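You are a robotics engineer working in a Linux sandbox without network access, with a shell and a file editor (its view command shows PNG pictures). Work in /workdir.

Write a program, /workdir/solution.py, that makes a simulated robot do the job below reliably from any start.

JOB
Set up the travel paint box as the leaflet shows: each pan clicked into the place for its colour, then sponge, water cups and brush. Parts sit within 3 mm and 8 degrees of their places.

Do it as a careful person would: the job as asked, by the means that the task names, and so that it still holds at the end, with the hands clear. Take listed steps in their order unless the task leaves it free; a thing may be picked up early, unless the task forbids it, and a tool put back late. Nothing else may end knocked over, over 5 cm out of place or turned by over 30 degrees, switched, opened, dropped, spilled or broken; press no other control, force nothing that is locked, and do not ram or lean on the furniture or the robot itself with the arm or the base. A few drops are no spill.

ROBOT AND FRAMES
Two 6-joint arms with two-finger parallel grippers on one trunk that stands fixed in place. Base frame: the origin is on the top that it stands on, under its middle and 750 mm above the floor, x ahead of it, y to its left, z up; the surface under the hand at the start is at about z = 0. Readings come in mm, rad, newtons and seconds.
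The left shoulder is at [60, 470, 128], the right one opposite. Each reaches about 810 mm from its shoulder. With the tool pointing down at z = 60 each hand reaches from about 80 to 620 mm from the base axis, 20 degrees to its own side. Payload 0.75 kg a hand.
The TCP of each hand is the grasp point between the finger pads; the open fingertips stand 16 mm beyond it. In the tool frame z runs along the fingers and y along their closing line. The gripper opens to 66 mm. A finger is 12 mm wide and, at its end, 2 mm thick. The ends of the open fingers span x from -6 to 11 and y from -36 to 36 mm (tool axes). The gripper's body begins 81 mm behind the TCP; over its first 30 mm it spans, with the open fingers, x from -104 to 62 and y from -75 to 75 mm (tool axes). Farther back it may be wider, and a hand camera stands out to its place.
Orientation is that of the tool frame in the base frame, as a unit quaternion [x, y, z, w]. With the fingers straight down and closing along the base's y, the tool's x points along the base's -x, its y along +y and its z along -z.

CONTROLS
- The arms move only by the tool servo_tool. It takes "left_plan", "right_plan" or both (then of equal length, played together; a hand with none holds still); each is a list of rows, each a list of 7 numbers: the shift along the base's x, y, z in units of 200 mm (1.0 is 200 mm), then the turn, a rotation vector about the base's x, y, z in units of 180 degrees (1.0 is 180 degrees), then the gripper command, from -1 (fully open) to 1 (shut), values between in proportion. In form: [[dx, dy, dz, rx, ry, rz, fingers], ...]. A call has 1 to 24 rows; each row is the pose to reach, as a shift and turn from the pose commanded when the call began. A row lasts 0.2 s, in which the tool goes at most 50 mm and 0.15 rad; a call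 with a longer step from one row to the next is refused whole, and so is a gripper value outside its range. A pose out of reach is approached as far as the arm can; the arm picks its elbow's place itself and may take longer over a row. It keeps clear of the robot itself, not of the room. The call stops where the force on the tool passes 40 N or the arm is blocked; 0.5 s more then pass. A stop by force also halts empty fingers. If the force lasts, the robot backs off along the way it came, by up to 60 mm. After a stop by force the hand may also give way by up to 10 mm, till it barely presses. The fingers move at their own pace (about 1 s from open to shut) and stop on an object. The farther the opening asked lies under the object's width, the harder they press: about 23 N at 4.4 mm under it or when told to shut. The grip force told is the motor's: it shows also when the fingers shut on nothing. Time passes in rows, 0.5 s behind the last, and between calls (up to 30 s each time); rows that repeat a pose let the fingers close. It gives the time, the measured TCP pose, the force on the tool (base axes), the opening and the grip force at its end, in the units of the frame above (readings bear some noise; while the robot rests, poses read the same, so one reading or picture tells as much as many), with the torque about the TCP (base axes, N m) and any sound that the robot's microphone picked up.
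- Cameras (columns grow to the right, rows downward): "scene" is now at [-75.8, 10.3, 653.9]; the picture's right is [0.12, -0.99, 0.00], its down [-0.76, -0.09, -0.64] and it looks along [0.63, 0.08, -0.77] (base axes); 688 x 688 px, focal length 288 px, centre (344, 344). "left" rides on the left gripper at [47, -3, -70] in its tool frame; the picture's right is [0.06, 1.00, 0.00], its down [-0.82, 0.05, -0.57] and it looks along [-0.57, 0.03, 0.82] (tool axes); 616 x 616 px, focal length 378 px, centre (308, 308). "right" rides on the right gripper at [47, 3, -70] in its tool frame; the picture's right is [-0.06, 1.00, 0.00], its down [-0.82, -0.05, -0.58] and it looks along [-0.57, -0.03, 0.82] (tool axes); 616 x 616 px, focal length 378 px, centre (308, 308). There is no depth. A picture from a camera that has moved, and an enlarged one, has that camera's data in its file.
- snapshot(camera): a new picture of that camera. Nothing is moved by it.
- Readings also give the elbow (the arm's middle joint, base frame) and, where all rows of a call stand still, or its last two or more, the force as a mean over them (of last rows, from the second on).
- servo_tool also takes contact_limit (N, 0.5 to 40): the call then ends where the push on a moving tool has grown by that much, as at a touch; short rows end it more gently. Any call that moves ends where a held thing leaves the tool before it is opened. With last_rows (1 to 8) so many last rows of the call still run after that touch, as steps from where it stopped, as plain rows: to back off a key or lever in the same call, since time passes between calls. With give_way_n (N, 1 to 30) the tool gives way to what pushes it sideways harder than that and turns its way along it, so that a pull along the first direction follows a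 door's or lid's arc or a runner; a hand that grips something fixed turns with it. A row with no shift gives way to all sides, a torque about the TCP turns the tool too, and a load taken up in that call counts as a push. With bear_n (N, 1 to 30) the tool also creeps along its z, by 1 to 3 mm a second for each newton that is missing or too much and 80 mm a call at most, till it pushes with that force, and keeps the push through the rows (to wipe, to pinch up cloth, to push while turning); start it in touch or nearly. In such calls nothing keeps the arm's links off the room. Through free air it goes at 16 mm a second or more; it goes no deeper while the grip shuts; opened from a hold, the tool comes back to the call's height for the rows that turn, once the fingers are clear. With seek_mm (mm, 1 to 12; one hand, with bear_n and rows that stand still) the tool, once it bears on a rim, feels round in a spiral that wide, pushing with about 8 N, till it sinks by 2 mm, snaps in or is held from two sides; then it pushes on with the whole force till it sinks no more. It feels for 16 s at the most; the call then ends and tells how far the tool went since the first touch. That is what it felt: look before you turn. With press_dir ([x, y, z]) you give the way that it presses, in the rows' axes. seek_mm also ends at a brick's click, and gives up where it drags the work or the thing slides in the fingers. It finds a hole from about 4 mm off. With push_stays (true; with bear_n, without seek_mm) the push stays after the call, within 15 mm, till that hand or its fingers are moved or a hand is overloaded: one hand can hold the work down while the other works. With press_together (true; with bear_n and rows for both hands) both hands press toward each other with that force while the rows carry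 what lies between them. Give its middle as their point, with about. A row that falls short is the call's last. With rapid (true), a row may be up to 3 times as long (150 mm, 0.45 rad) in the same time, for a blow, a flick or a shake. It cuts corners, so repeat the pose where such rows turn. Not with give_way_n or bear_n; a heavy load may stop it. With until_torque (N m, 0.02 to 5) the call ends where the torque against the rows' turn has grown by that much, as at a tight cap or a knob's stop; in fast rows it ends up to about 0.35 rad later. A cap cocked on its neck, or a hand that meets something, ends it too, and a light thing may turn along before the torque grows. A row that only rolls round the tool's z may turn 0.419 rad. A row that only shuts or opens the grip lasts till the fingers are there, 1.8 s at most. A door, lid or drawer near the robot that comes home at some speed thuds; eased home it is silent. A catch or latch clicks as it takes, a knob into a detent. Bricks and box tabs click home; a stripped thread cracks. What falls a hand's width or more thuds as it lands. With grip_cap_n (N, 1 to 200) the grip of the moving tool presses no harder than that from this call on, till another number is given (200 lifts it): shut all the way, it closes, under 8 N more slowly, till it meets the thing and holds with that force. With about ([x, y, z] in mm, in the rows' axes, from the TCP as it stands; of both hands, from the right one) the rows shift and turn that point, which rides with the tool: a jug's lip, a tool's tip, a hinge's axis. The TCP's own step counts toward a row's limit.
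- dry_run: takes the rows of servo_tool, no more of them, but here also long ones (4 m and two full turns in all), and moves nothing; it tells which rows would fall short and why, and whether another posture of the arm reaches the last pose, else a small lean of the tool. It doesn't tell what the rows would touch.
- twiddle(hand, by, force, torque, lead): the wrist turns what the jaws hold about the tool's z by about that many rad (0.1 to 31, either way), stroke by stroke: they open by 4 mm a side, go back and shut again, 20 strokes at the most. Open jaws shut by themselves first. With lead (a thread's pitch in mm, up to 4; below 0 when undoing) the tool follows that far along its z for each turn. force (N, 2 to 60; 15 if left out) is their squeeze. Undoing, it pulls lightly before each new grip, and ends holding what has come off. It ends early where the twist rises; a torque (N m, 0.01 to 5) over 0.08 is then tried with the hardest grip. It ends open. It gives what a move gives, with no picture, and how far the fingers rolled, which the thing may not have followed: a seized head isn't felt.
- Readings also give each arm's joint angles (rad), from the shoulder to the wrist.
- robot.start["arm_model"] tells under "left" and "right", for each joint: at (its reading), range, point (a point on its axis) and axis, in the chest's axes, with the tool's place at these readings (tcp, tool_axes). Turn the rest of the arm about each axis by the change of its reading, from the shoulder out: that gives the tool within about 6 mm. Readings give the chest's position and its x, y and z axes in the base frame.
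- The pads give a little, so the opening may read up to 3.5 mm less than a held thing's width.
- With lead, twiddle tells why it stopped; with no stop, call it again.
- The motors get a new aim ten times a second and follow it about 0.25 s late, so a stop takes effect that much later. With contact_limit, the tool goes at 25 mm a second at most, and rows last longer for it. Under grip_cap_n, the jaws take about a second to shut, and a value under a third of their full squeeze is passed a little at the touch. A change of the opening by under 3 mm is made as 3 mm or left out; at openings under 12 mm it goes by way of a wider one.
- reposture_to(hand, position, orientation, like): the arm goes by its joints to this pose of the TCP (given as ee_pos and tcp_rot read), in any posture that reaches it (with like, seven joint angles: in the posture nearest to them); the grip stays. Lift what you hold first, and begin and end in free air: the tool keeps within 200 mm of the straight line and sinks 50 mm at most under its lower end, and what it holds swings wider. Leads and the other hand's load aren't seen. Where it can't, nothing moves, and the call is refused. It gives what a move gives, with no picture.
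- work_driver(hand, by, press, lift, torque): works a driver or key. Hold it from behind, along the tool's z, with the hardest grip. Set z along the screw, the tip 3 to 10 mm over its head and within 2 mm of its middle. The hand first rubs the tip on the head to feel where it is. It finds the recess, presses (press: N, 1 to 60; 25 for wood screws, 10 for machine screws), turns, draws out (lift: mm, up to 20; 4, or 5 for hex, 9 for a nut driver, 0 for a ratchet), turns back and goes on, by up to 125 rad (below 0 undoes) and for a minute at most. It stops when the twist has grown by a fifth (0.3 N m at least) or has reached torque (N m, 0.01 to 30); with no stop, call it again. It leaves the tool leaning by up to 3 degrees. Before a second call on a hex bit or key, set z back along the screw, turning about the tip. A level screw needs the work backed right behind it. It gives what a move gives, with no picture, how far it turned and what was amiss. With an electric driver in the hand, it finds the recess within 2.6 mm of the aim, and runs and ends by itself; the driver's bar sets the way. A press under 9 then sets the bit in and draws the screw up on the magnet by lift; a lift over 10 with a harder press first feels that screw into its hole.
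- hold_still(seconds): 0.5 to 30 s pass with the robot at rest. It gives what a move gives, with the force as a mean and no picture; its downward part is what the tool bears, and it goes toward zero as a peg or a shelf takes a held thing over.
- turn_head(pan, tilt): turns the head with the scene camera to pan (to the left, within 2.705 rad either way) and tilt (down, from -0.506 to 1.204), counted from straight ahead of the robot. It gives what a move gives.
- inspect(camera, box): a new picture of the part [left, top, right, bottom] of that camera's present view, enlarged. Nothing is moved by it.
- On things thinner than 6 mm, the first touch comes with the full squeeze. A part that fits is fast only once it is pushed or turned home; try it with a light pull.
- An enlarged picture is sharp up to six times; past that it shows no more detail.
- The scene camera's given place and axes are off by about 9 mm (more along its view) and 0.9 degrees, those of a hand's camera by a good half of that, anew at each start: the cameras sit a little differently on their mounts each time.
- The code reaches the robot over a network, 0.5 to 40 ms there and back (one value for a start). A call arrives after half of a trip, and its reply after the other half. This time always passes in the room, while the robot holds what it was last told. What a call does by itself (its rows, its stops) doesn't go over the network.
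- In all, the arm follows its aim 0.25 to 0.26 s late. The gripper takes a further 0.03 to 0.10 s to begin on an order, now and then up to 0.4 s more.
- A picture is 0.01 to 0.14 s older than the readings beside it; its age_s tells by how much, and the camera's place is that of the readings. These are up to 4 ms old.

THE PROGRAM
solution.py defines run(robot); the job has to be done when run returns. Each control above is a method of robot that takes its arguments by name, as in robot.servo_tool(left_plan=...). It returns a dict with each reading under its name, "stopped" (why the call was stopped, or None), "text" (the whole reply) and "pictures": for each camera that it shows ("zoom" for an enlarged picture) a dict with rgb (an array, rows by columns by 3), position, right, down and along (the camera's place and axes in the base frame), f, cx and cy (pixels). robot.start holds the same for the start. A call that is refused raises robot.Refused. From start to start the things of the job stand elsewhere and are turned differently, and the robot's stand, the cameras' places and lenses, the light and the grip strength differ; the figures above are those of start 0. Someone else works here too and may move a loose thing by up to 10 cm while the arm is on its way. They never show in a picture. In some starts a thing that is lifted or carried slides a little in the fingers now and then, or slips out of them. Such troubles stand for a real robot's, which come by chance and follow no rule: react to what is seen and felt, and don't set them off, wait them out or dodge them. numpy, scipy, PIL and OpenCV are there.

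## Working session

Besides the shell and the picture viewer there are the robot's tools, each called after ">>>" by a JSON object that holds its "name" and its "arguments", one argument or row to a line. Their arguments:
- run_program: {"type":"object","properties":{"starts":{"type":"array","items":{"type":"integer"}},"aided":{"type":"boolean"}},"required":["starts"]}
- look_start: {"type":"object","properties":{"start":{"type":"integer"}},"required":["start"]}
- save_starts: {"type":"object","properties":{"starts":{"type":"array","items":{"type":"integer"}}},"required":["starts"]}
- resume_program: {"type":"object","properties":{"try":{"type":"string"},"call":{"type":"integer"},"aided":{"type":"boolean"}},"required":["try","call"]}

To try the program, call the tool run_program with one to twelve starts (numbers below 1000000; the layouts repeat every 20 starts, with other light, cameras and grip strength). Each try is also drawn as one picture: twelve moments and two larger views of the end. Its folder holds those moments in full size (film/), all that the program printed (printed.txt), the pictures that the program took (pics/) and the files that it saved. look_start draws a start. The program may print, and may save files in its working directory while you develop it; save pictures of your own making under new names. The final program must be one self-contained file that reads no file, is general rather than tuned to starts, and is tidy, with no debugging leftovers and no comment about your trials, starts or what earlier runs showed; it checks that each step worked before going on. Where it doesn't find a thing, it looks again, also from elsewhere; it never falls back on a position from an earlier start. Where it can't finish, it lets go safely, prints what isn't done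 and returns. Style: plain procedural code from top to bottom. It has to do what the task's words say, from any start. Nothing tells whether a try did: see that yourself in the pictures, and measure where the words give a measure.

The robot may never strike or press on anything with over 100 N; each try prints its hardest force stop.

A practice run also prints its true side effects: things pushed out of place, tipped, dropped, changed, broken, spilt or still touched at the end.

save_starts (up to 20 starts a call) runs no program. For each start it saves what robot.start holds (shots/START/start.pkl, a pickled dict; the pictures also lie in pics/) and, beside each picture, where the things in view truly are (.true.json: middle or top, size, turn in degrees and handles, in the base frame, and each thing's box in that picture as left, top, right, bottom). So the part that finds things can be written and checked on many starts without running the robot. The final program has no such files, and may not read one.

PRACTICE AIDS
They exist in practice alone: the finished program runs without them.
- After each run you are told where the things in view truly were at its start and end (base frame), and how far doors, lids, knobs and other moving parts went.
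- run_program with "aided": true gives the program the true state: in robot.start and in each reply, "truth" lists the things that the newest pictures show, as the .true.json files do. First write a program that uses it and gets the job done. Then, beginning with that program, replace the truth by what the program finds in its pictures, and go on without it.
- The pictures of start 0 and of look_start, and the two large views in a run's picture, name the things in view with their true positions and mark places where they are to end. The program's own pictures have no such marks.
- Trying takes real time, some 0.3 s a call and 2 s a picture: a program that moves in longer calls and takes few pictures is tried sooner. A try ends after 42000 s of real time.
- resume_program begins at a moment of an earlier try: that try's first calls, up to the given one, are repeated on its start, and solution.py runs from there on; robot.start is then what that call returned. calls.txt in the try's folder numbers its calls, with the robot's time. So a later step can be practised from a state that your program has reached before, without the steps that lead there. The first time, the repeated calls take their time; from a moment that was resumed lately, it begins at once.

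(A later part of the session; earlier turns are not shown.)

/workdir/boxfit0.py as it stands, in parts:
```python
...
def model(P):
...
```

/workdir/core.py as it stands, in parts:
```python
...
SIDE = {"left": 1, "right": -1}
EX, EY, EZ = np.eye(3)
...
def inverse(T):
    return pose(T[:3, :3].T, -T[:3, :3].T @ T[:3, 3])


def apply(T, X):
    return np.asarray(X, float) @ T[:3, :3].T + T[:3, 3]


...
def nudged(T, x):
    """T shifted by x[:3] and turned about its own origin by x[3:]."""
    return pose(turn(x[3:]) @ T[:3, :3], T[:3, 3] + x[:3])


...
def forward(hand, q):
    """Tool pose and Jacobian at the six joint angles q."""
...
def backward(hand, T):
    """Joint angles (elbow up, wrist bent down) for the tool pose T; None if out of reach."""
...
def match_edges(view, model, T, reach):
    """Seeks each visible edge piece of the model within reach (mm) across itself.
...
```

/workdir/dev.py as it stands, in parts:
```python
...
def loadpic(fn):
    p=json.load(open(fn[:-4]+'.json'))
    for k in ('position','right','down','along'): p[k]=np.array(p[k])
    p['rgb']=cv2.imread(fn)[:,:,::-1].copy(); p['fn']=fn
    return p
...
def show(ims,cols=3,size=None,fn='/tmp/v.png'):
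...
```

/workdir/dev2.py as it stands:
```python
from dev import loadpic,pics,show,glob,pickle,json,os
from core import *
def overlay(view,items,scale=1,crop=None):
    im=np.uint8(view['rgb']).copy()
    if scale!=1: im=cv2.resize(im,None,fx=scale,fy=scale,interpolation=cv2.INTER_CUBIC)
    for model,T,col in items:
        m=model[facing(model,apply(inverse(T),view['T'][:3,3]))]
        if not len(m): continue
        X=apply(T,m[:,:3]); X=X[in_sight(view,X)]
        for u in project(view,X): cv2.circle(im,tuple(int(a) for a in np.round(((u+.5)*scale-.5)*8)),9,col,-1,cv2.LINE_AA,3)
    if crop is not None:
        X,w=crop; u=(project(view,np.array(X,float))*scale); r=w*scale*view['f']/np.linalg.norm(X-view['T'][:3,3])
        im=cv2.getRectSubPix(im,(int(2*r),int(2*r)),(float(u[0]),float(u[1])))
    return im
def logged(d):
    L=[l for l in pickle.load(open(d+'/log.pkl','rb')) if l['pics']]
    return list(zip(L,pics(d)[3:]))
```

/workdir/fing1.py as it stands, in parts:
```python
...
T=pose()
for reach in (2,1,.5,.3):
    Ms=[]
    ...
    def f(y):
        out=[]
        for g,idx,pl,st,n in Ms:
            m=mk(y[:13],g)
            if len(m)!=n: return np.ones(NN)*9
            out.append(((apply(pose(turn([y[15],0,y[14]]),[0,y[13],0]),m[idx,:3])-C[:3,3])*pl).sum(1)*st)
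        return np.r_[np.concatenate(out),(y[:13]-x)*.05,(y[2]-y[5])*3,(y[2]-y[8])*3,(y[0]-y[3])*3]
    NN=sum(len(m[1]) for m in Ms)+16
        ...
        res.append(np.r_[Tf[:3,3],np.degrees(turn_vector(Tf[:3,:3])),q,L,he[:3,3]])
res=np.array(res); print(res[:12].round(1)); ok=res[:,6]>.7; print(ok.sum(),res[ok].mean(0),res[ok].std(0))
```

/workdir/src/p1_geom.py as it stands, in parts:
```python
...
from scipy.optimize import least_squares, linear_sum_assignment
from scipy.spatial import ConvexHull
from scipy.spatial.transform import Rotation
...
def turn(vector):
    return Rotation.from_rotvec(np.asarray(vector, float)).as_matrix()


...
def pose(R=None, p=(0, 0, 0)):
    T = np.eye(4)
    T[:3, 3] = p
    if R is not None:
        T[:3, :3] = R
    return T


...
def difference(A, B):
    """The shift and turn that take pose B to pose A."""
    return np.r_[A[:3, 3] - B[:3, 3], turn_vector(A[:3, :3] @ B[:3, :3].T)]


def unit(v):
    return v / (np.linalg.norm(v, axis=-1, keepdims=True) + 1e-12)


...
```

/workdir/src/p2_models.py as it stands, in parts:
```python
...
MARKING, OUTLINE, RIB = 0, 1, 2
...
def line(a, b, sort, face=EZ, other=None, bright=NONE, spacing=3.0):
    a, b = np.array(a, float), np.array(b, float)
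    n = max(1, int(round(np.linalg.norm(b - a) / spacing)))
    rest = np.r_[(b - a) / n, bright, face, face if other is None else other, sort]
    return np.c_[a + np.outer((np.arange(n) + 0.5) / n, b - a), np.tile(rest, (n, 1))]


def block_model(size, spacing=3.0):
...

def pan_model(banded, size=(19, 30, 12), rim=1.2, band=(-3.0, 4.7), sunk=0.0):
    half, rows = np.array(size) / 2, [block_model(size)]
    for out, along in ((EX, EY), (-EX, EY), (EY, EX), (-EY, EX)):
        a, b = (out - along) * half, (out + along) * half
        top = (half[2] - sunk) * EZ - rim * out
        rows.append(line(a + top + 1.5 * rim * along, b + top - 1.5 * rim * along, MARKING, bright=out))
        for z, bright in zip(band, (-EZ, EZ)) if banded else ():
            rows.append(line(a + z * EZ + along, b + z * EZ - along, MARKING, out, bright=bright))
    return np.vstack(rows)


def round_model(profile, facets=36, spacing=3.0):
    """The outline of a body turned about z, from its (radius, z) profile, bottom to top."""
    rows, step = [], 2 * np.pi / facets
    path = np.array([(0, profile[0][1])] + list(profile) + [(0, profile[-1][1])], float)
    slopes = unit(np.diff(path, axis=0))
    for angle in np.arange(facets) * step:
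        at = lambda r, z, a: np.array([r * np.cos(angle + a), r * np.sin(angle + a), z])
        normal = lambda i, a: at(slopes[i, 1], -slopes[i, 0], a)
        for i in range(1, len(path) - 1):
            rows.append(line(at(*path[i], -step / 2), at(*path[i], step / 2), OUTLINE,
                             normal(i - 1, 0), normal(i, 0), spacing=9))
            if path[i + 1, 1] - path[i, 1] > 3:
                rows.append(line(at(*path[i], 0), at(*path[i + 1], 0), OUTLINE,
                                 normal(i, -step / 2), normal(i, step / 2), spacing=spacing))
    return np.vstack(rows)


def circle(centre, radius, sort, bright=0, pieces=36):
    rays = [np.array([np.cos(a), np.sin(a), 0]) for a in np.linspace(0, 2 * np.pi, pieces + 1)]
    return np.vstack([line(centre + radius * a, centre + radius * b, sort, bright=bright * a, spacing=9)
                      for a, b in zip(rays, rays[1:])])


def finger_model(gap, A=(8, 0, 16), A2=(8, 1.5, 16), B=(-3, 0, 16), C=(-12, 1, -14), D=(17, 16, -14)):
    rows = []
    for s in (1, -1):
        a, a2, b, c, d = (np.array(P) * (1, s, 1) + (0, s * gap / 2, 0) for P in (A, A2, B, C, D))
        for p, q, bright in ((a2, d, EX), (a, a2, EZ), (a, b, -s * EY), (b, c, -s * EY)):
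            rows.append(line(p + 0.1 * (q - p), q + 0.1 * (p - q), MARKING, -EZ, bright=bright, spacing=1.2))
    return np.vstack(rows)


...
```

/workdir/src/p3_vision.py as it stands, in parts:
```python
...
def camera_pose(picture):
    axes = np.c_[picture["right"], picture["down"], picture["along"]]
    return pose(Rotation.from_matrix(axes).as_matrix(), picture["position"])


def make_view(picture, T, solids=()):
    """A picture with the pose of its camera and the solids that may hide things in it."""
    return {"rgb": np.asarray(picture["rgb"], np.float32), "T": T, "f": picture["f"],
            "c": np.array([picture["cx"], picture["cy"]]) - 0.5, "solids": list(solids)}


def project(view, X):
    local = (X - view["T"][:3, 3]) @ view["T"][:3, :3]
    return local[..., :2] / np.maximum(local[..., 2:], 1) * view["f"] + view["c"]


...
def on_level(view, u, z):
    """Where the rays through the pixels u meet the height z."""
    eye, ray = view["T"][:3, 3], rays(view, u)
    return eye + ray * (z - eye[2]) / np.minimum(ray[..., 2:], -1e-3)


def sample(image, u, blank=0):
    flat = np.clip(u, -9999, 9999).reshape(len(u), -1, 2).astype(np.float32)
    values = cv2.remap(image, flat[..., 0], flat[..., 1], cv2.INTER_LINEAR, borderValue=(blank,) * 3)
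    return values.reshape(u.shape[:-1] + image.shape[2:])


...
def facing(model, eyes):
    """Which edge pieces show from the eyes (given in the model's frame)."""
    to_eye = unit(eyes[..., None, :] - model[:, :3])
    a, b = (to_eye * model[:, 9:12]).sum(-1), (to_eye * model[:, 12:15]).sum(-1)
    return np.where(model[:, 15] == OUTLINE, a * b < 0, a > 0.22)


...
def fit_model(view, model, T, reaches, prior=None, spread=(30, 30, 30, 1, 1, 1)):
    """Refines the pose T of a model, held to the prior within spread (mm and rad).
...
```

```bash
cd /workdir; python3 - <<'E'
import re
s=open('src/p2_models.py').read()
s=s.replace("""for p, q, bright in ((a2, d, EX), (a, a2, EZ), (a, b, -s * EY), (b, c, -s * EY)):
            rows.append(line(p + 0.1 * (q - p), q + 0.1 * (p - q), MARKING, -EZ, bright=bright, spacing=1.2))""",
"""for p, q, bright, n in ((a2, d, EX, 12), (a, b, -s * EY, 8), (b, c, -s * EY, 12)):
            rows.append(line(p + 0.08 * (q - p), q + 0.08 * (p - q), MARKING, -EZ, bright=bright,
                             spacing=0.84 * np.linalg.norm(q - p) / n))""")
open('src/p2_models.py','w').write(s)
E
cat src/p[0-9]*.py > core.py; sed -i 's/for reach in (2,1,.5,.3)/for reach in (2,1.5,1,.5,.3,.3)/; s/(y\[0\]-y\[3\])\*3\]/(y[0]-y[3])*3]/; s/print(res\[:12\].round(1)); /print(res[:,6].round(2)); /' fing1.py; python3 fing1.py | tail -5; python3 -c "
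import pickle
L=pickle.load(open('runs/006_start0/log.pkl','rb'))
print([k for k in L[2]]); print(L[2].get('left_ee_pos'),L[1]['left_ee_pos'])"
```

```text
[  8.98  -0.07  16.58   8.98   1.48  16.58  -0.96  -0.11  16.58 -12.08   2.99  14.9   15.34   0.26  -0.     0.  ] 0.02567902613211068
[  8.98  -0.07  16.58   8.98   1.47  16.58  -0.96  -0.11  16.58 -12.08   2.99  14.9   15.34   0.26  -0.     0.  ] 0.025554568094191675
[0.96 0.97 0.45 0.97 0.98 0.98 0.98 0.99 0.95 0.94 0.93 0.98 0.98 0.98 0.95 0.98 0.99 0.98 0.99 0.95 0.96 0.82 0.96 0.99 0.83 0.98 0.99 0.98 0.98 0.85 0.97 0.99 0.85 0.99 0.99 0.94 0.97 0.99 0.96
 0.98]
39 [  0.25   0.35  -1.08   0.03  -0.09  -0.07   0.96 117.87  47.26   0.19 -69.6 ] [3.37 2.39 4.49 0.3  0.31 0.59 0.04 2.17 0.56 2.88 0.67]
['stopped', 'text', 'taken', 'tag', 'cmd', 'cam', 'box', 'state', 'pics']
None [302.2, 88.0, 148.1]
```

```bash
cd /workdir; python3 - <<'E'
s=open('src/p2_models.py').read()
s=s.replace("def finger_model(gap, A=(8, 0, 16), A2=(8, 1.5, 16), B=(-3, 0, 16), C=(-12, 1, -14), D=(17, 16, -14)):","def finger_model(gap, A=(9, -0.1, 16), A2=(9, 1.45, 16), B=(-1, -0.1, 16), C=(-12.1, 3, -14.6), D=(14.9, 15.3, -14.6)):")
open('src/p2_models.py','w').write(s)
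E
cat >> src/p3_vision.py <<'E'


def edge_maps(view, centre, cell, half):
    """Edge strength round centre on a coarse grid: 16 signed and 8 unsigned directions."""
    eye = view["T"][:3, 3]
    far, z = np.linalg.norm(centre - eye), unit(centre - eye)
    x = unit(np.cross(view["T"][:3, 1], z))
    R = np.c_[x, np.cross(z, x), z]
    fine = (np.arange(4 * (2 * half + 1)) - 4 * half - 1.5) * cell / 4
    X = centre + fine[None, :, None] * R[:, 0] + fine[:, None, None] * R[:, 1]
    blur = 0.12 * cell * view["f"] / far
    image = cv2.GaussianBlur(view["rgb"], (0, 0), blur) if blur > 0.5 else view["rgb"]
    image = cv2.GaussianBlur(sample(image, project(view, X), np.nan), (0, 0), 0.8)
    level = cv2.blur(np.nan_to_num(image.mean(2), nan=99), (5, 5))[..., None] + 20
    gx, gy = (np.nan_to_num(cv2.Sobel(image, cv2.CV_32F, *d) / level) * 0.35 for d in ((1, 0), (0, 1)))
    total = (gx ** 2 + gy ** 2).sum(2) + 1e-6
    maps = np.zeros((24, 2 * half + 1, 2 * half + 1), np.float32)
    for k in range(8):
        g = gx * np.float32(np.cos(k * np.pi / 8)) + gy * np.float32(np.sin(k * np.pi / 8))
        power = (g ** 2).sum(2)
        strength = power / (power + 3 * 0.08 ** 2) * (power / total) ** 3
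        rising = g.sum(2) > 0
        for i, m in ((k, strength * rising), (k + 8, strength * ~rising), (k + 16, strength)):
            wide = 0.6 * cv2.dilate(m, np.ones((8, 8))) + 0.4 * cv2.dilate(m, np.ones((4, 4)))
            maps[i] = wide[2::4, 2::4]
    return maps, R, far


def propose(view, model, turns, centre, radius, cell, count):
    """The poses within radius of centre, as seen, in which the model best meets the edges."""
    own = int(1.2 * np.linalg.norm(model[:, :3], axis=1).max() / cell) + 1
    free = int(np.ceil(radius / cell))
    maps, R, far = edge_maps(view, centre, cell, own + free)
    local = np.einsum("ji,hjk->hik", R, turns).astype(np.float32)
    h, k = np.nonzero(facing(model, -far * local[:, 2]))
    X, D, B = (np.einsum("nij,nj->ni", local[h], model[k, i:i + 3].astype(np.float32)) for i in (0, 3, 6))
    u = X[:, :2] * far / (far + X[:, 2:])
    D, B = (V[:, :2] - V[:, 2:] * u / far for V in (D, B))
    across = D[:, ::-1] * (1, -1)
    across[(across * B).sum(1) < 0] *= -1
    way = np.round(np.arctan2(across[:, 1], across[:, 0]) * 8 / np.pi).astype(int) % 16
    way = np.where(np.abs(B).any(1), way, 16 + way % 8)
    at = np.clip(np.round(u / cell).astype(int) + own, 0, 2 * own)
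    used, column = np.unique(np.ravel_multi_index((way, at[:, 1], at[:, 0]), (24, 2 * own + 1, 2 * own + 1)),
                             return_inverse=True)
    windows = np.lib.stride_tricks.sliding_window_view(maps - 0.4, (2 * free + 1,) * 2, axis=(1, 2))
    windows = windows[np.unravel_index(used, windows.shape[:3])].reshape(len(used), -1)
    lengths = csr_matrix((np.linalg.norm(D, axis=1).astype(np.float32), (h, column)), (len(turns), len(used)))
    scores = lengths @ windows
    shifts = (np.stack(np.unravel_index(scores.argmax(1), (2 * free + 1,) * 2), 1) - free) * cell
    poses = []
    for i in np.argsort(-scores.max(1))[:40 * count]:
        T = pose(turns[i], centre + R[:, 1] * shifts[i, 0] + R[:, 0] * shifts[i, 1])
        if all(np.linalg.norm(T[:3, 3] - P[:3, 3]) > 3 * cell or T[:3, 2] @ P[:3, 2] < 0.93
               or abs(T[:3, 1] @ P[:3, 1]) < 0.96 for P in poses):
            poses.append(T)
        if len(poses) == count:
            break
    return poses


def turn_grid(spins, step=15):
    """Orientations: z axes all over the sphere, each with so many spins in half a turn."""
    turns = []
    for tilt in np.radians(np.arange(0, 181, step)):
        ways = max(1, int(round(360 * np.sin(tilt) / step)))
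        for way in np.arange(ways) * 2 * np.pi / ways:
            lean = turn(way * EZ) @ turn(tilt * EY)
            turns += [lean @ turn(a * EZ) for a in np.arange(spins) * np.pi / spins]
    return np.array(turns)
E
sed -i 's/^from scipy.spatial import ConvexHull/from scipy.sparse import csr_matrix\nfrom scipy.spatial import ConvexHull/' src/p1_geom.py; cat src/p[0-9]*.py > core.py
cat > pan0.py <<'E'
from dev2 import *
import time
G=turn_grid(14); print(len(G))
PAN,WH=pan_model(True),pan_model(False)
CUP=round_model([(16,-14.5),(16,12.5),(17,12.5),(17,14.5)]); CUP=np.vstack([CUP,circle(14.5*EZ,14.8,MARKING,1)])
SP=block_model((16,76,20),4)
ims=[];out=[]
for s in (0,19):
    V=logged(f'runs/007_start{s}')
    for (l,p),(l2,p2) in zip(V[::2],V[1::2]):
        t=l['truth']; n=t['name']
        if 'brush' in n: continue
        m,g,cell=(WH if 'white' in n else PAN,G,1.6) if 'pan' in n else (CUP,turn_grid(1,12),1.6) if 'cup' in n else (SP,G,3.0)
        v=make_view(p,camera_pose(p)); t0=time.time()
        P=propose(v,m,g,np.array(t['centre']),26,cell,10); t1=time.time()
        R=[fit_model(v,m,T,np.array((2,1.2,.7,.4))*cell,spread=(10,10,10,.4,.4,.4)) for T in P]
        sc=[(q-.45)*L for T,q,L in R]; i=int(np.argmax(sc)); T,q,L=R[i]
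        v2=make_view(p2,camera_pose(p2)); T2,q2,L2=fit_model(v2,m,T,(1,.6,.4))
        print(s,n[:12].ljust(12),i,'q %.2f %.2f L %.0f'%(q,q2,L),'tilt %.0f/%d'%(np.degrees(np.arccos(T2[2,2])),t['tilt']),(T2[:3,3]-t['centre']).round(0),np.r_[difference(T2,T)[:3],np.degrees(difference(T2,T)[3:])].round(1),'%.2f %.2f'%(t1-t0,time.time()-t1))
        ims.append(cv2.resize(overlay(v2,[(m,T2,(255,0,255))],crop=(T2[:3,3],42 if 'spon' in n else 25)),(250,250),interpolation=cv2.INTER_AREA)); out.append((n,p2['fn'],T2))
pickle.dump(out,open('/tmp/pans.pkl','wb'))
show(ims,8)
E
python3 pan0.py
```

```text
2576
0 green full p 1 q 0.95 0.94 L 186 tilt 2/0 [ 4. 13.  0.] [ 0.1 -0.1 -0.4 -0.9 -0.4  0.1] 0.28 0.08
0 blue full pa 1 q 0.84 0.93 L 240 tilt 25/27 [ 5. 14.  1.] [ 0.3 -0.2  1.5 -1.5 -1.4  0.2] 0.21 0.10
0 yellow full  4 q 0.92 0.94 L 98 tilt 179/180 [ 3. 11.  0.] [-0.1 -0.1  0.8 -0.8  0.8 -0.2] 0.20 0.07
0 brown full p 0 q 0.94 0.93 L 184 tilt 2/0 [-3.  3.  0.] [ 0.1  0.   0.3  0.3 -1.2  0.1] 0.19 0.08
0 pink full pa 1 q 0.90 0.92 L 184 tilt 2/0 [-3.  1.  0.] [ 0.2  0.  -0.8  0.3 -0.2  0.1] 0.21 0.08
0 firm sponge  3 q 0.84 0.79 L 186 tilt 2/0 [-4.  1. -1.] [-0.1 -0.   0.6  0.1  0.2  0.1] 0.10 0.08
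0 grey full pa 2 q 0.92 0.93 L 184 tilt 2/0 [-3. -0. -0.] [ 0.1  0.1 -0.6  0.4 -0.3  0. ] 0.19 0.07
0 red full pan 2 q 0.84 0.90 L 210 tilt 38/39 [-4.  3.  0.] [ 0.  -0.2 -0.1  0.1 -0.2  0.1] 0.20 0.08
0 small water  1 q 0.32 0.00 L 277 tilt 31/0 [ -4. -11.  29.] [-6.1  4.1 16.9  8.5 -1.5 -9.7] 0.07 0.10
0 teal full pa 0 q 0.95 0.95 L 186 tilt 2/0 [  2. -15.   6.] [-0.1 -0.1  0.7 -0.2  0.6 -0. ] 0.19 0.08
0 white full p 0 q 0.82 0.90 L 100 tilt 171/0 [ -5. -11.   3.] [-0.2  0.3  0.6 -6.2 -1.9 -0.4] 0.14 0.06
0 purple full  0 q 0.95 0.93 L 184 tilt 3/0 [ -4. -11.   6.] [ 0.1  0.1 -0.2  0.5 -0.5  0. ] 0.20 0.08
0 small water  6 q 0.53 0.36 L 240 tilt 17/0 [  1. -14.   6.] [-0.3  0.9  3.7 -5.6 -4.  26.9] 0.08 0.11
0 black full p 0 q 0.90 0.89 L 205 tilt 32/34 [ -4. -12.   6.] [ 0.  -0.  -0.2 -0.4 -0.4 -0.2] 0.20 0.08
0 orange full  0 q 0.84 0.90 L 205 tilt 32/32 [-5. -9.  6.] [ 0.1 -0.   0.1 -0.2 -0.2 -0.2] 0.21 0.08
19 purple full  4 q 0.95 0.94 L 183 tilt 4/0 [0. 2. 2.] [ 0.2 -0.   0.7 -1.  -0.8  0.3] 0.23 0.09
19 blue full pa 7 q 0.85 0.88 L 210 tilt 33/36 [-2.  1.  1.] [0.1 0.2 0.7 0.6 0.2 0.5] 0.20 0.08
19 yellow full  0 q 0.91 0.93 L 184 tilt 26/29 [-6.  2.  3.] [ 0.1 -0.1  0.1 -0.2  0.8  0.1] 0.19 0.08
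19 pink full pa 1 q 0.90 0.93 L 182 tilt 4/0 [ 1. -5.  3.] [ 0.1 -0.3 -0.7 -1.  -1.2  0.4] 0.21 0.09
19 red full pan 2 q 0.94 0.93 L 186 tilt 4/0 [-8. -7.  5.] [ 0.1  0.   0.4  0.6 -0.2  0.1] 0.21 0.08
19 grey full pa 2 q 0.92 0.93 L 182 tilt 3/0 [-3. -0.  4.] [0.1 0.1 0.2 0.9 0.1 0.1] 0.19 0.08
19 brown full p 1 q 0.75 0.75 L 142 tilt 101/90 [-10.  -3.   1.] [-0.6 -0.1  0.7  0.9  2.7 -0.1] 0.20 0.08
19 firm sponge  1 q 0.96 0.87 L 186 tilt 87/90 [ -8. -11.   2.] [0.1 0.2 0.1 2.7 0.2 0.1] 0.10 0.07
19 orange full  2 q 0.94 0.93 L 183 tilt 4/0 [ 1. -4. -7.] [ 0.1 -0.  -0.2 -0.1 -1.1 -0.2] 0.22 0.08
19 small water  0 q 0.65 0.66 L 194 tilt 97/90 [-8. -2.  4.] [ 0.1 -0.1  0.1 -2.2 -0.1 -0.4] 0.08 0.09
19 small water  1 q 0.72 0.12 L 292 tilt 3/0 [-12.  -1.  15.] [-3.4  0.4 15.6  0.7 -0.3  2.5] 0.07 0.10
19 white full p 1 q 0.74 0.90 L 181 tilt 2/0 [-7. -3. -6.] [-0.1 -0.1 -0.3 -1.7  1.1 -0.2] 0.13 0.06
19 green full p 0 q 0.93 0.92 L 215 tilt 27/27 [-8.  1. -6.] [ 0.2 -0.1  0.4 -0.3 -0.6 -0.2] 0.21 0.07
19 black full p 4 q 0.76 0.76 L 138 tilt 101/90 [-3. -3. -9.] [ 0.  -0.3  0.3 -1.2  0.1 -0.3] 0.20 0.07
19 teal full pa 1 q 0.79 0.80 L 147 tilt 90/90 [ -1.  -3. -13.] [-0.   0.3 -0.5  0.6 -1.1  0.1] 0.20 0.07
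```

View /tmp/v.png

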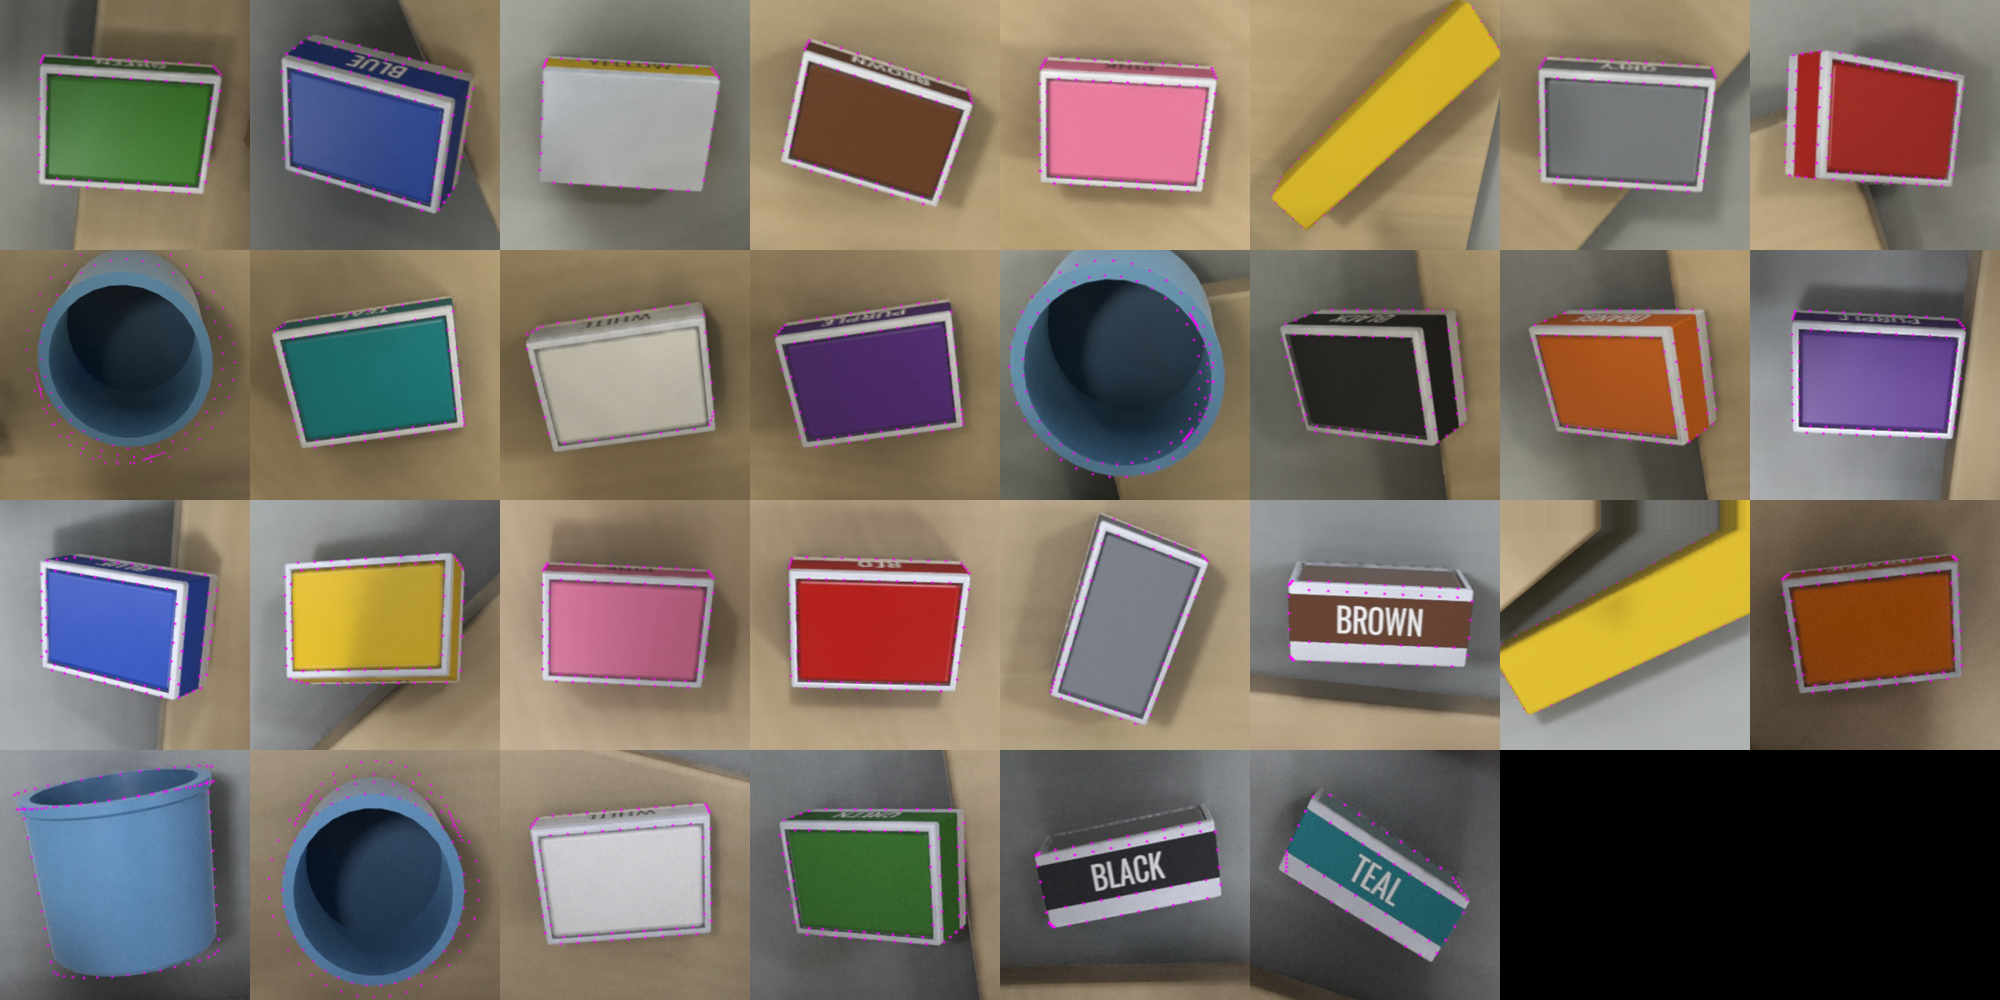

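```bash
cd /workdir
python3 - <<'E'
s=open('src/p2_models.py').read()
a=s.index('def round_model'); b=s.index('def circle')
s=s[:a]+'''def round_model(profile, facets=36, spacing=3.0):
    """The outline of a body turned about z, from its (radius, z) profile, bottom to top."""
    rows, step = [], 2 * np.pi / facets
    path = np.array([(0, profile[0][1])] + list(profile) + [(0, profile[-1][1])], float)
    slopes = unit(np.diff(path, axis=0))
    for angle in np.arange(facets) * step:
        at = lambda r, z, a: np.array([r * np.cos(angle + a), r * np.sin(angle + a), z])
        normal = lambda i, a: at(slopes[i, 1], -slopes[i, 0], a)
        for i in (1, len(path) - 2):
            rows.append(line(at(*path[i], -step / 2), at(*path[i], step / 2), OUTLINE,
                             normal(i - 1, 0), normal(i, 0), spacing=9))
        for i in np.nonzero(np.diff(path[:, 1]) > 3)[0]:
            rows.append(line(at(*path[i], 0), at(*path[i + 1], 0), OUTLINE,
                             normal(i, -step / 2), normal(i, step / 2), spacing=spacing))
    return np.vstack(rows)


def cup_model(r0=15.5, r1=15.8, lip=16.6, inner=14.3, z0=-14, z1=14.5):
    return np.vstack([round_model([(r0, z0), (r1, 12), (lip, 12), (lip, z1)]),
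                      circle(z1 * EZ, inner, MARKING, 1)])


'''+s[b:]
open('src/p2_models.py','w').write(s)
E
cat src/p[0-9]*.py > core.py
cat > parfit.py <<'E'
from dev2 import *
def parfit(mk,x,views,Ts,reaches,w=.02):
    x=np.array(x,float); Ts=list(Ts)
    for reach in reaches:
        m=mk(x); Ms=[]
        for i,v in enumerate(views):
            Ts[i],q,L=fit_model(v,m,Ts[i],(reach,reach))
            X,pl,st,ln=match_edges(v,m,Ts[i],reach); loc=apply(inverse(Ts[i]),X)
            Ms.append(([np.argmin(np.linalg.norm(m[:,:3]-a,axis=1)) for a in loc],pl,st*np.sqrt(ln),q))
        n=len(x); J=[(mk(x+np.eye(n)[k]*1e-3)[:,:3]-m[:,:3])/1e-3 for k in range(n)]
        rows=[];rs=[]
        for i,(v,T,(idx,pl,st,q)) in enumerate(zip(views,Ts,Ms)):
            X=apply(T,m[idx,:3]); r=((X-v['T'][:3,3])*pl).sum(1); wt=st/np.sqrt(1+(r/(reach/4))**2)
            A=np.zeros((len(X),n+6*len(views))); A[:,n+6*i:n+6*i+6]=np.c_[pl,np.cross(X-T[:3,3],pl)]
            for k in range(n): A[:,k]=((J[k][idx]@T[:3,:3].T)*pl).sum(1)
            rows.append(A*wt[:,None]); rs.append(r*wt)
        A=np.vstack(rows); r=np.concatenate(rs); d=-np.linalg.solve(A.T@A+w*np.eye(A.shape[1]),A.T@r)
        x+=d[:n]; Ts=[nudged(T,d[n+6*i:n+6*i+6]) for i,T in enumerate(Ts)]
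    print(x,np.round([m[3] for m in Ms],2)); return x,Ts
if __name__=='__main__':
    D=pickle.load(open('/tmp/pans.pkl','rb'))
    mkv=lambda fn:make_view(loadpic(fn),camera_pose(loadpic(fn)))
    P=[d for d in D if 'pan' in d[0] and 'white' not in d[0]]
    x,Ts=parfit(lambda x:pan_model(True,(x[0],30,x[1]),x[2],(x[3],x[4])),[19,12,1.2,-3,4.7],[mkv(d[1]) for d in P],[d[2] for d in P],(1.5,1,1,.7,.5,.5,.4))
    print([round(np.degrees(np.arccos(T[2,2]))) for T in Ts])
    C=[d for d in D if 'cup' in d[0]]; vs=[mkv(d[1]) for d in C]; T0=[]
    for v,d,c in zip(vs,C,([397,-95,27],[196,-210,27],[157,-90,17],[264,-111,27])):
        m=cup_model(); R=[fit_model(v,m,T,(3,2,1.2,.7),spread=(10,10,10,.4,.4,.4)) for T in propose(v,m,turn_grid(1,12),np.array(c)+[0,0,3.],26,1.6,10)]
        T0.append(max(R,key=lambda r:(r[1]-.45)*r[2])[0])
    x,Ts=parfit(lambda x:cup_model(x[0],x[1],x[2],x[3],-14.4,14.4),[15.5,15.8,16.6,14.3],vs,T0,(1.5,1,1,.7,.5,.5,.4))
    for T in Ts: print(T[:3,3],T[:3,2])
    ims=[cv2.resize(overlay(v,[(cup_model(*x,-14.4,14.4),T,(255,0,255))],crop=(T[:3,3],25)),(400,400)) for v,T in zip(vs,Ts)]
    show(ims,4)
E
python3 parfit.py
```

```text
[18.97 11.86  1.02 -2.98  4.07] [0.96 0.96 0.94 0.95 0.95 0.96 0.94 0.97 0.97 0.95 0.95 0.97 0.92 0.96 0.96 0.97 0.96 0.77 0.96 0.97 0.94 0.78]
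[3, 27, 179, 3, 3, 3, 38, 3, 4, 33, 33, 3, 34, 27, 3, 5, 2, 96, 2, 28, 102, 91]
[15.41 16.14 16.22 14.19] [0.03 0.89 0.71 0.9 ]
[ 388.82 -105.32   77.31] [-0.44  0.32  0.84]
[ 190.79 -222.48   42.06] [0.04 0.03 1.  ]
[150.05 -92.4   22.42] [-0.97 -0.08 -0.24]
[ 254.79 -112.5    31.64] [ 0.05 -0.01  1.  ]
```

View /tmp/v.png

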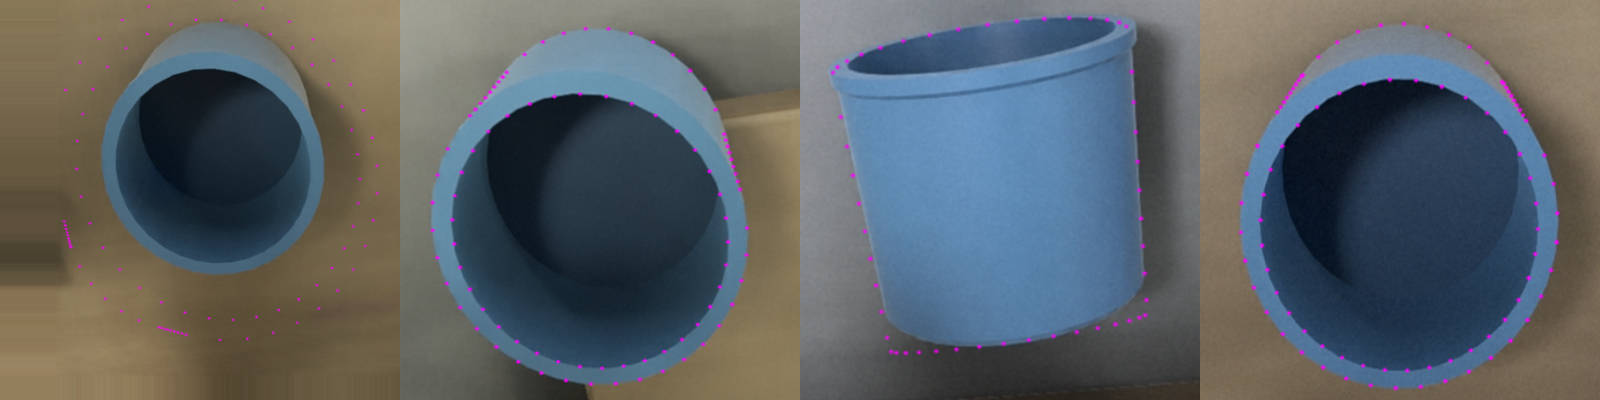

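```bash
cd /workdir; sed -i 's/rim=1.2, band=(-3.0, 4.7)/rim=1.0, band=(-3.0, 4.05)/' src/p2_models.py; cat src/p[0-9]*.py > core.py; cat > cup0.py <<'E'
from parfit import *
D=pickle.load(open('/tmp/pans.pkl','rb'))
mkv=lambda fn:make_view(loadpic(fn),camera_pose(loadpic(fn)))
C=[d for d in D if 'cup' in d[0]]; vs=[mkv(d[1]) for d in C]; T0=[]
for v,d,c in zip(vs,C,([397,-95,33],[196,-210,33],[157,-90,20],[264,-111,29])):
    m=cup_model(15.6,16,17,14.9); R=[fit_model(v,m,T,(2.5,1.8,1.2,.7),spread=(4,4,4,.2,.2,.2)) for T in propose(v,m,turn_grid(1,12),np.array(c)+0.,26,1.6,14)]
    print([(round(r[1],2),round(np.degrees(np.arccos(r[0][2,2])))) for r in R])
    T0.append(max(R,key=lambda r:(r[1]-.45)*r[2])[0])
x,Ts=parfit(lambda x:cup_model(x[0],x[1],17,x[2],x[3],14.4),[15.6,16,14.9,-14.4],vs,T0,(1,1,.7,.5,.5,.4))
for T in Ts: print(T[:3,3],T[:3,2])
ims=[cv2.resize(overlay(v,[(cup_model(x[0],x[1],17,x[2],x[3],14.4),T,(255,0,255))],crop=(T[:3,3],25)),(400,400)) for v,T in zip(vs,Ts)]
show(ims,4)
E
python3 cup0.py | sed 's/np.float64//g'
```

```text
[((0.73), 3), ((0.47), 19), ((0.46), 29), ((0.39), 23), ((0.69), 2), ((0.8), 5), ((0.63), 33), ((0.8), 5), ((0.76), 5), ((0.44), 14), ((0.48), 11), ((0.48), 17), ((0.46), 28), ((0.28), 31)]
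[((0.4), 37), ((0.73), 3), ((0.5), 17), ((0.42), 21), ((0.77), 3), ((0.8), 4), ((0.42), 40), ((0.81), 4), ((0.49), 7), ((0.36), 42), ((0.63), 5), ((0.43), 12), ((0.38), 43), ((0.46), 30)]
[((0.43), 90), ((0.59), 88), ((0.38), 85), ((0.69), 101), ((0.43), 94), ((0.33), 50), ((0.51), 69), ((0.46), 105), ((0.47), 74), ((0.57), 103), ((0.33), 170), ((0.38), 108), ((0.38), 128), ((0.33), 51)]
[((0.8), 23), ((0.68), 7), ((0.84), 5), ((0.72), 6), ((0.55), 21), ((0.64), 22), ((0.78), 5), ((0.75), 4), ((0.39), 19), ((0.26), 28), ((0.4), 17), ((0.33), 50), ((0.54), 159), ((0.38), 38)]
[ 16.34  16.91  14.88 -13.64] [0.88 0.9  0.47 0.91]
[ 392.48 -106.19   37.54] [0.06 0.01 1.  ]
[ 192.18 -223.19   37.2 ] [0.04 0.03 1.  ]
[149.83 -91.16  24.83] [-0.97 -0.07 -0.23]
[ 256.03 -112.56   26.18] [ 0.05 -0.01  1.  ]
```

View /tmp/v.png

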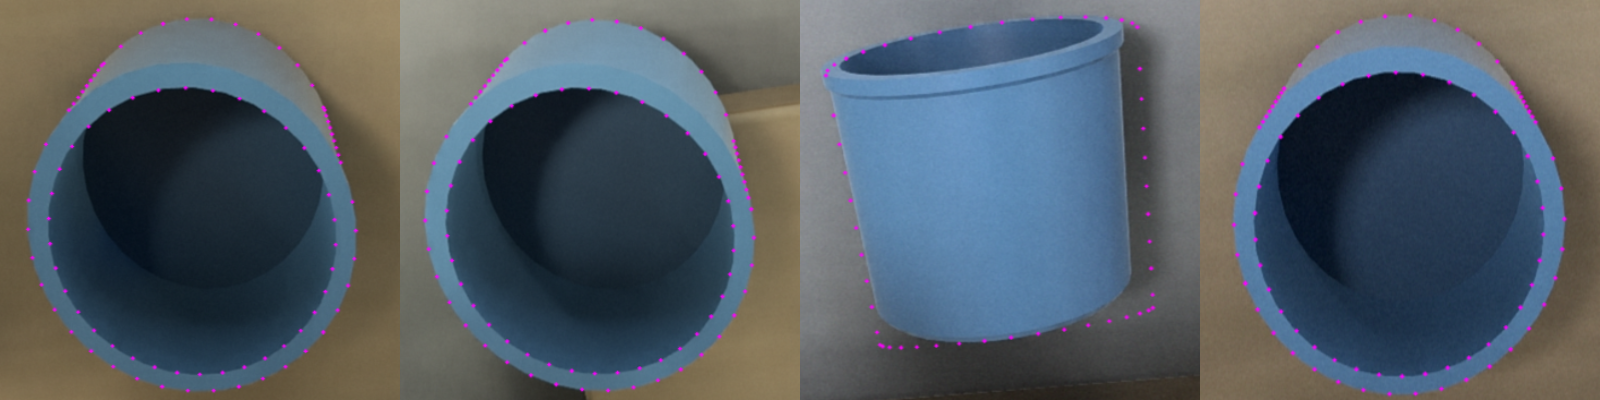

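```bash
cd /workdir; cat > cup1.py <<'E'
from parfit import *
D=pickle.load(open('/tmp/pans.pkl','rb'))
mkv=lambda fn:make_view(loadpic(fn),camera_pose(loadpic(fn)))
C=[d for d in D if 'cup' in d[0]]; vs=[mkv(d[1]) for d in C]
m=cup_model(15.4,15.8,17,14.9)
v=vs[2]; best=[]
for z in (10,14,18,22,26):
  for tl in (80,85,90,95):
    c=on_level(v,project(v,np.array([150,-92,22.])),z)
    T=pose(turn(np.radians(184)*EZ)@turn(np.radians(tl)*EY),c); r=fit_model(v,m,T,(3,2,1.2,.7),spread=(4,4,4,.1,.1,.1)); best.append(r)
T,q,L=max(best,key=lambda r:r[1]); print(T[:3,3],T[:3,2],q)
T0=[pose(turn([-.01,.06,0]),[392.48,-106.19,37.54]),pose(turn([-.03,.04,0]),[192.18,-223.19,37.2]),T,pose(turn([.01,.05,0]),[256.03,-112.56,26.18])]
x,Ts=parfit(lambda x:cup_model(x[0],x[1],17,x[2],x[3],14.4),[15.4,15.8,14.9,-14.4],vs,T0,(1.5,1,1,.7,.5,.5,.4))
for T in Ts: print(T[:3,3],T[:3,2])
ims=[cv2.resize(overlay(v,[(cup_model(x[0],x[1],17,x[2],x[3],14.4),T,(255,0,255))],crop=(T[:3,3],25)),(400,400)) for v,T in zip(vs,Ts)]
show(ims,4)
E
python3 cup1.py | sed 's/np.float64//g'
```

```text
[148.36 -92.28  23.06] [-0.99 -0.07 -0.11] 0.7041080060542267
[ 16.49  16.66  14.88 -12.36] [0.87 0.89 0.85 0.9 ]
[ 392.49 -106.19   37.53] [0.06 0.01 1.  ]
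[ 192.17 -223.18   37.21] [0.04 0.03 1.  ]
[150.28 -92.51  15.19] [-0.99 -0.06  0.08]
[ 256.06 -112.57   26.15] [ 0.05 -0.01  1.  ]
```

View /tmp/v.png

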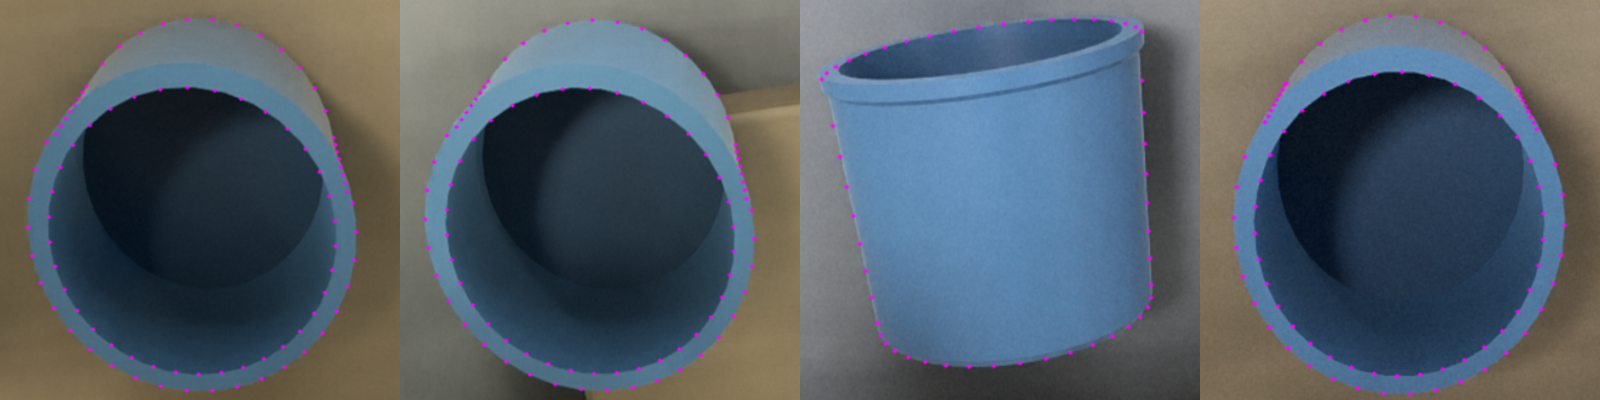

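```bash
cd /workdir; sed -i 's/def cup_model(.*/def cup_model(r0=17, r1=17.1, lip=17.55, inner=15.35, z0=-13.6, z1=14.1):/' src/p2_models.py; cat src/p[0-9]*.py > core.py; cat > an2.py <<'E'
from dev2 import *
L=pickle.load(open('runs/005_start0/log.pkl','rb')); h='left'
A=[];B=[]
for d in L:
    if not d['tag'].startswith('j'): continue
    T=pose(Rotation.from_quat(d[h+'_tcp_rot']).as_matrix(),d[h+'_ee_pos']); q=backward(h,T); qc=backward(h,d['cmd'][h]); J=forward(h,q)[1]
    tau=J.T@np.r_[np.array(d[h+'_wrist_force'])/1000,d[h+'_torque']]
    A.append(qc-q);B.append(tau)
A=np.array(A);B=np.array(B)
for j in range(6):
    c=np.polyfit(A[:,j],B[:,j],1); r=B[:,j]-np.polyval(c,A[:,j])
    s=A[j*40:j*40+40,j]*1000
    print(j,'k %.1f off %.2f resid %.3f'%(c[0],c[1],r.std()),'tau range %.2f %.2f'%(B[:,j].min(),B[:,j].max()),'lag up %.1f+-%.1f down %.1f+-%.1f'%(s[7:10].mean(),s[7:10].std(),s[21:30].mean(),s[21:30].std()))
for run in ('006_start0','007_start0','007_start19'):
  L=[d for d in pickle.load(open(f'runs/{run}/log.pkl','rb')) if 'hand' in d]
  for h in SIDE:
    prev=None;R=[]
    for d in L:
        if d['hand']!=h: continue
        T=pose(Rotation.from_quat(d[h+'_tcp_rot']).as_matrix(),d[h+'_ee_pos']); q=backward(h,T); qc=backward(h,d['cmd'][h])
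        if qc is None: prev=None; continue
        tau=forward(h,q)[1].T@np.r_[np.array(d[h+'_wrist_force'])/1000,d[h+'_torque']]
        if prev is not None: R.append(np.r_[qc-prev,qc-q,tau])
        prev=qc
    R=np.array(R); print(run,h)
    for j in range(6):
        u=R[R[:,j]>.05,6+j]*1000; dn=R[R[:,j]<-.05,6+j]*1000; c=np.polyfit(R[:,6+j],R[:,12+j],1)
        if len(u) and len(dn): print('  j%d up %.0f+-%.0f down %.0f+-%.0f k %.0f'%(j,u.mean(),u.std(),dn.mean(),dn.std(),c[0]),end=';')
    print()
E
python3 an2.py
```

```text
0 k -14.7 off 0.00 resid 0.217 tau range -0.60 0.56 lag up 4.2+-0.7 down -4.3+-1.2
1 k -13.6 off -0.18 resid 0.352 tau range -1.06 1.15 lag up -4.7+-2.4 down -44.1+-2.8
2 k -75.6 off -0.32 resid 0.718 tau range -1.77 1.74 lag up 0.1+-0.5 down -12.0+-2.9
3 k -3.2 off 0.00 resid 0.099 tau range -0.24 0.25 lag up 3.3+-1.9 down -3.0+-2.9
4 k -50.5 off -0.02 resid 0.432 tau range -1.17 1.01 lag up 3.8+-2.4 down -6.4+-4.6
5 k -0.9 off -0.00 resid 0.021 tau range -0.05 0.07 lag up 3.0+-1.7 down -7.6+-1.8
006_start0 left
  j0 up 8+-6 down 1+-13 k 4;  j1 up 18+-12 down -18+-11 k 1;  j2 up 11+-15 down -3+-17 k -32;  j3 up 12+-42 down -22+-16 k -1;  j4 up -17+-17 down -28+-22 k -1;  j5 up 11+-19 down -3+-25 k 0;
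006_start0 right
  j0 up 4+-6 down 2+-3 k 5;  j1 up 19+-4 down -41+-0 k 16;  j2 up 5+-0 down -32+-8 k -86;  j5 up 2+-7 down 4+-6 k 1;
007_start0 left
  j0 up 25+-11 down 5+-10 k -2;  j1 up 29+-11 down -12+-13 k -14;  j2 up 11+-15 down -13+-18 k -29;  j4 up -7+-16 down -21+-17 k 11;  j5 up 8+-4 down 15+-9 k 1;
007_start0 right
  j0 up 6+-7 down 1+-8 k 4;  j1 up 21+-7 down -20+-8 k -14;  j2 up -3+-11 down -27+-12 k -47;  j4 up 7+-10 down -0+-11 k 34;  j5 up 3+-6 down 2+-6 k -0;
007_start19 left
  j0 up 13+-0 down 5+-8 k 3;  j1 up 30+-17 down -4+-17 k -12;  j2 up 8+-13 down -9+-14 k -34;  j4 up -12+-14 down -25+-18 k 7;  j5 up 9+-7 down 7+-4 k 0;
007_start19 right
  j0 up 7+-7 down 1+-7 k -4;  j1 up 20+-10 down -18+-7 k -19;  j2 up 3+-14 down -18+-19 k -31;  j4 up 2+-18 down -16+-17 k 11;  j5 up 7+-9 down 2+-5 k 1;
```

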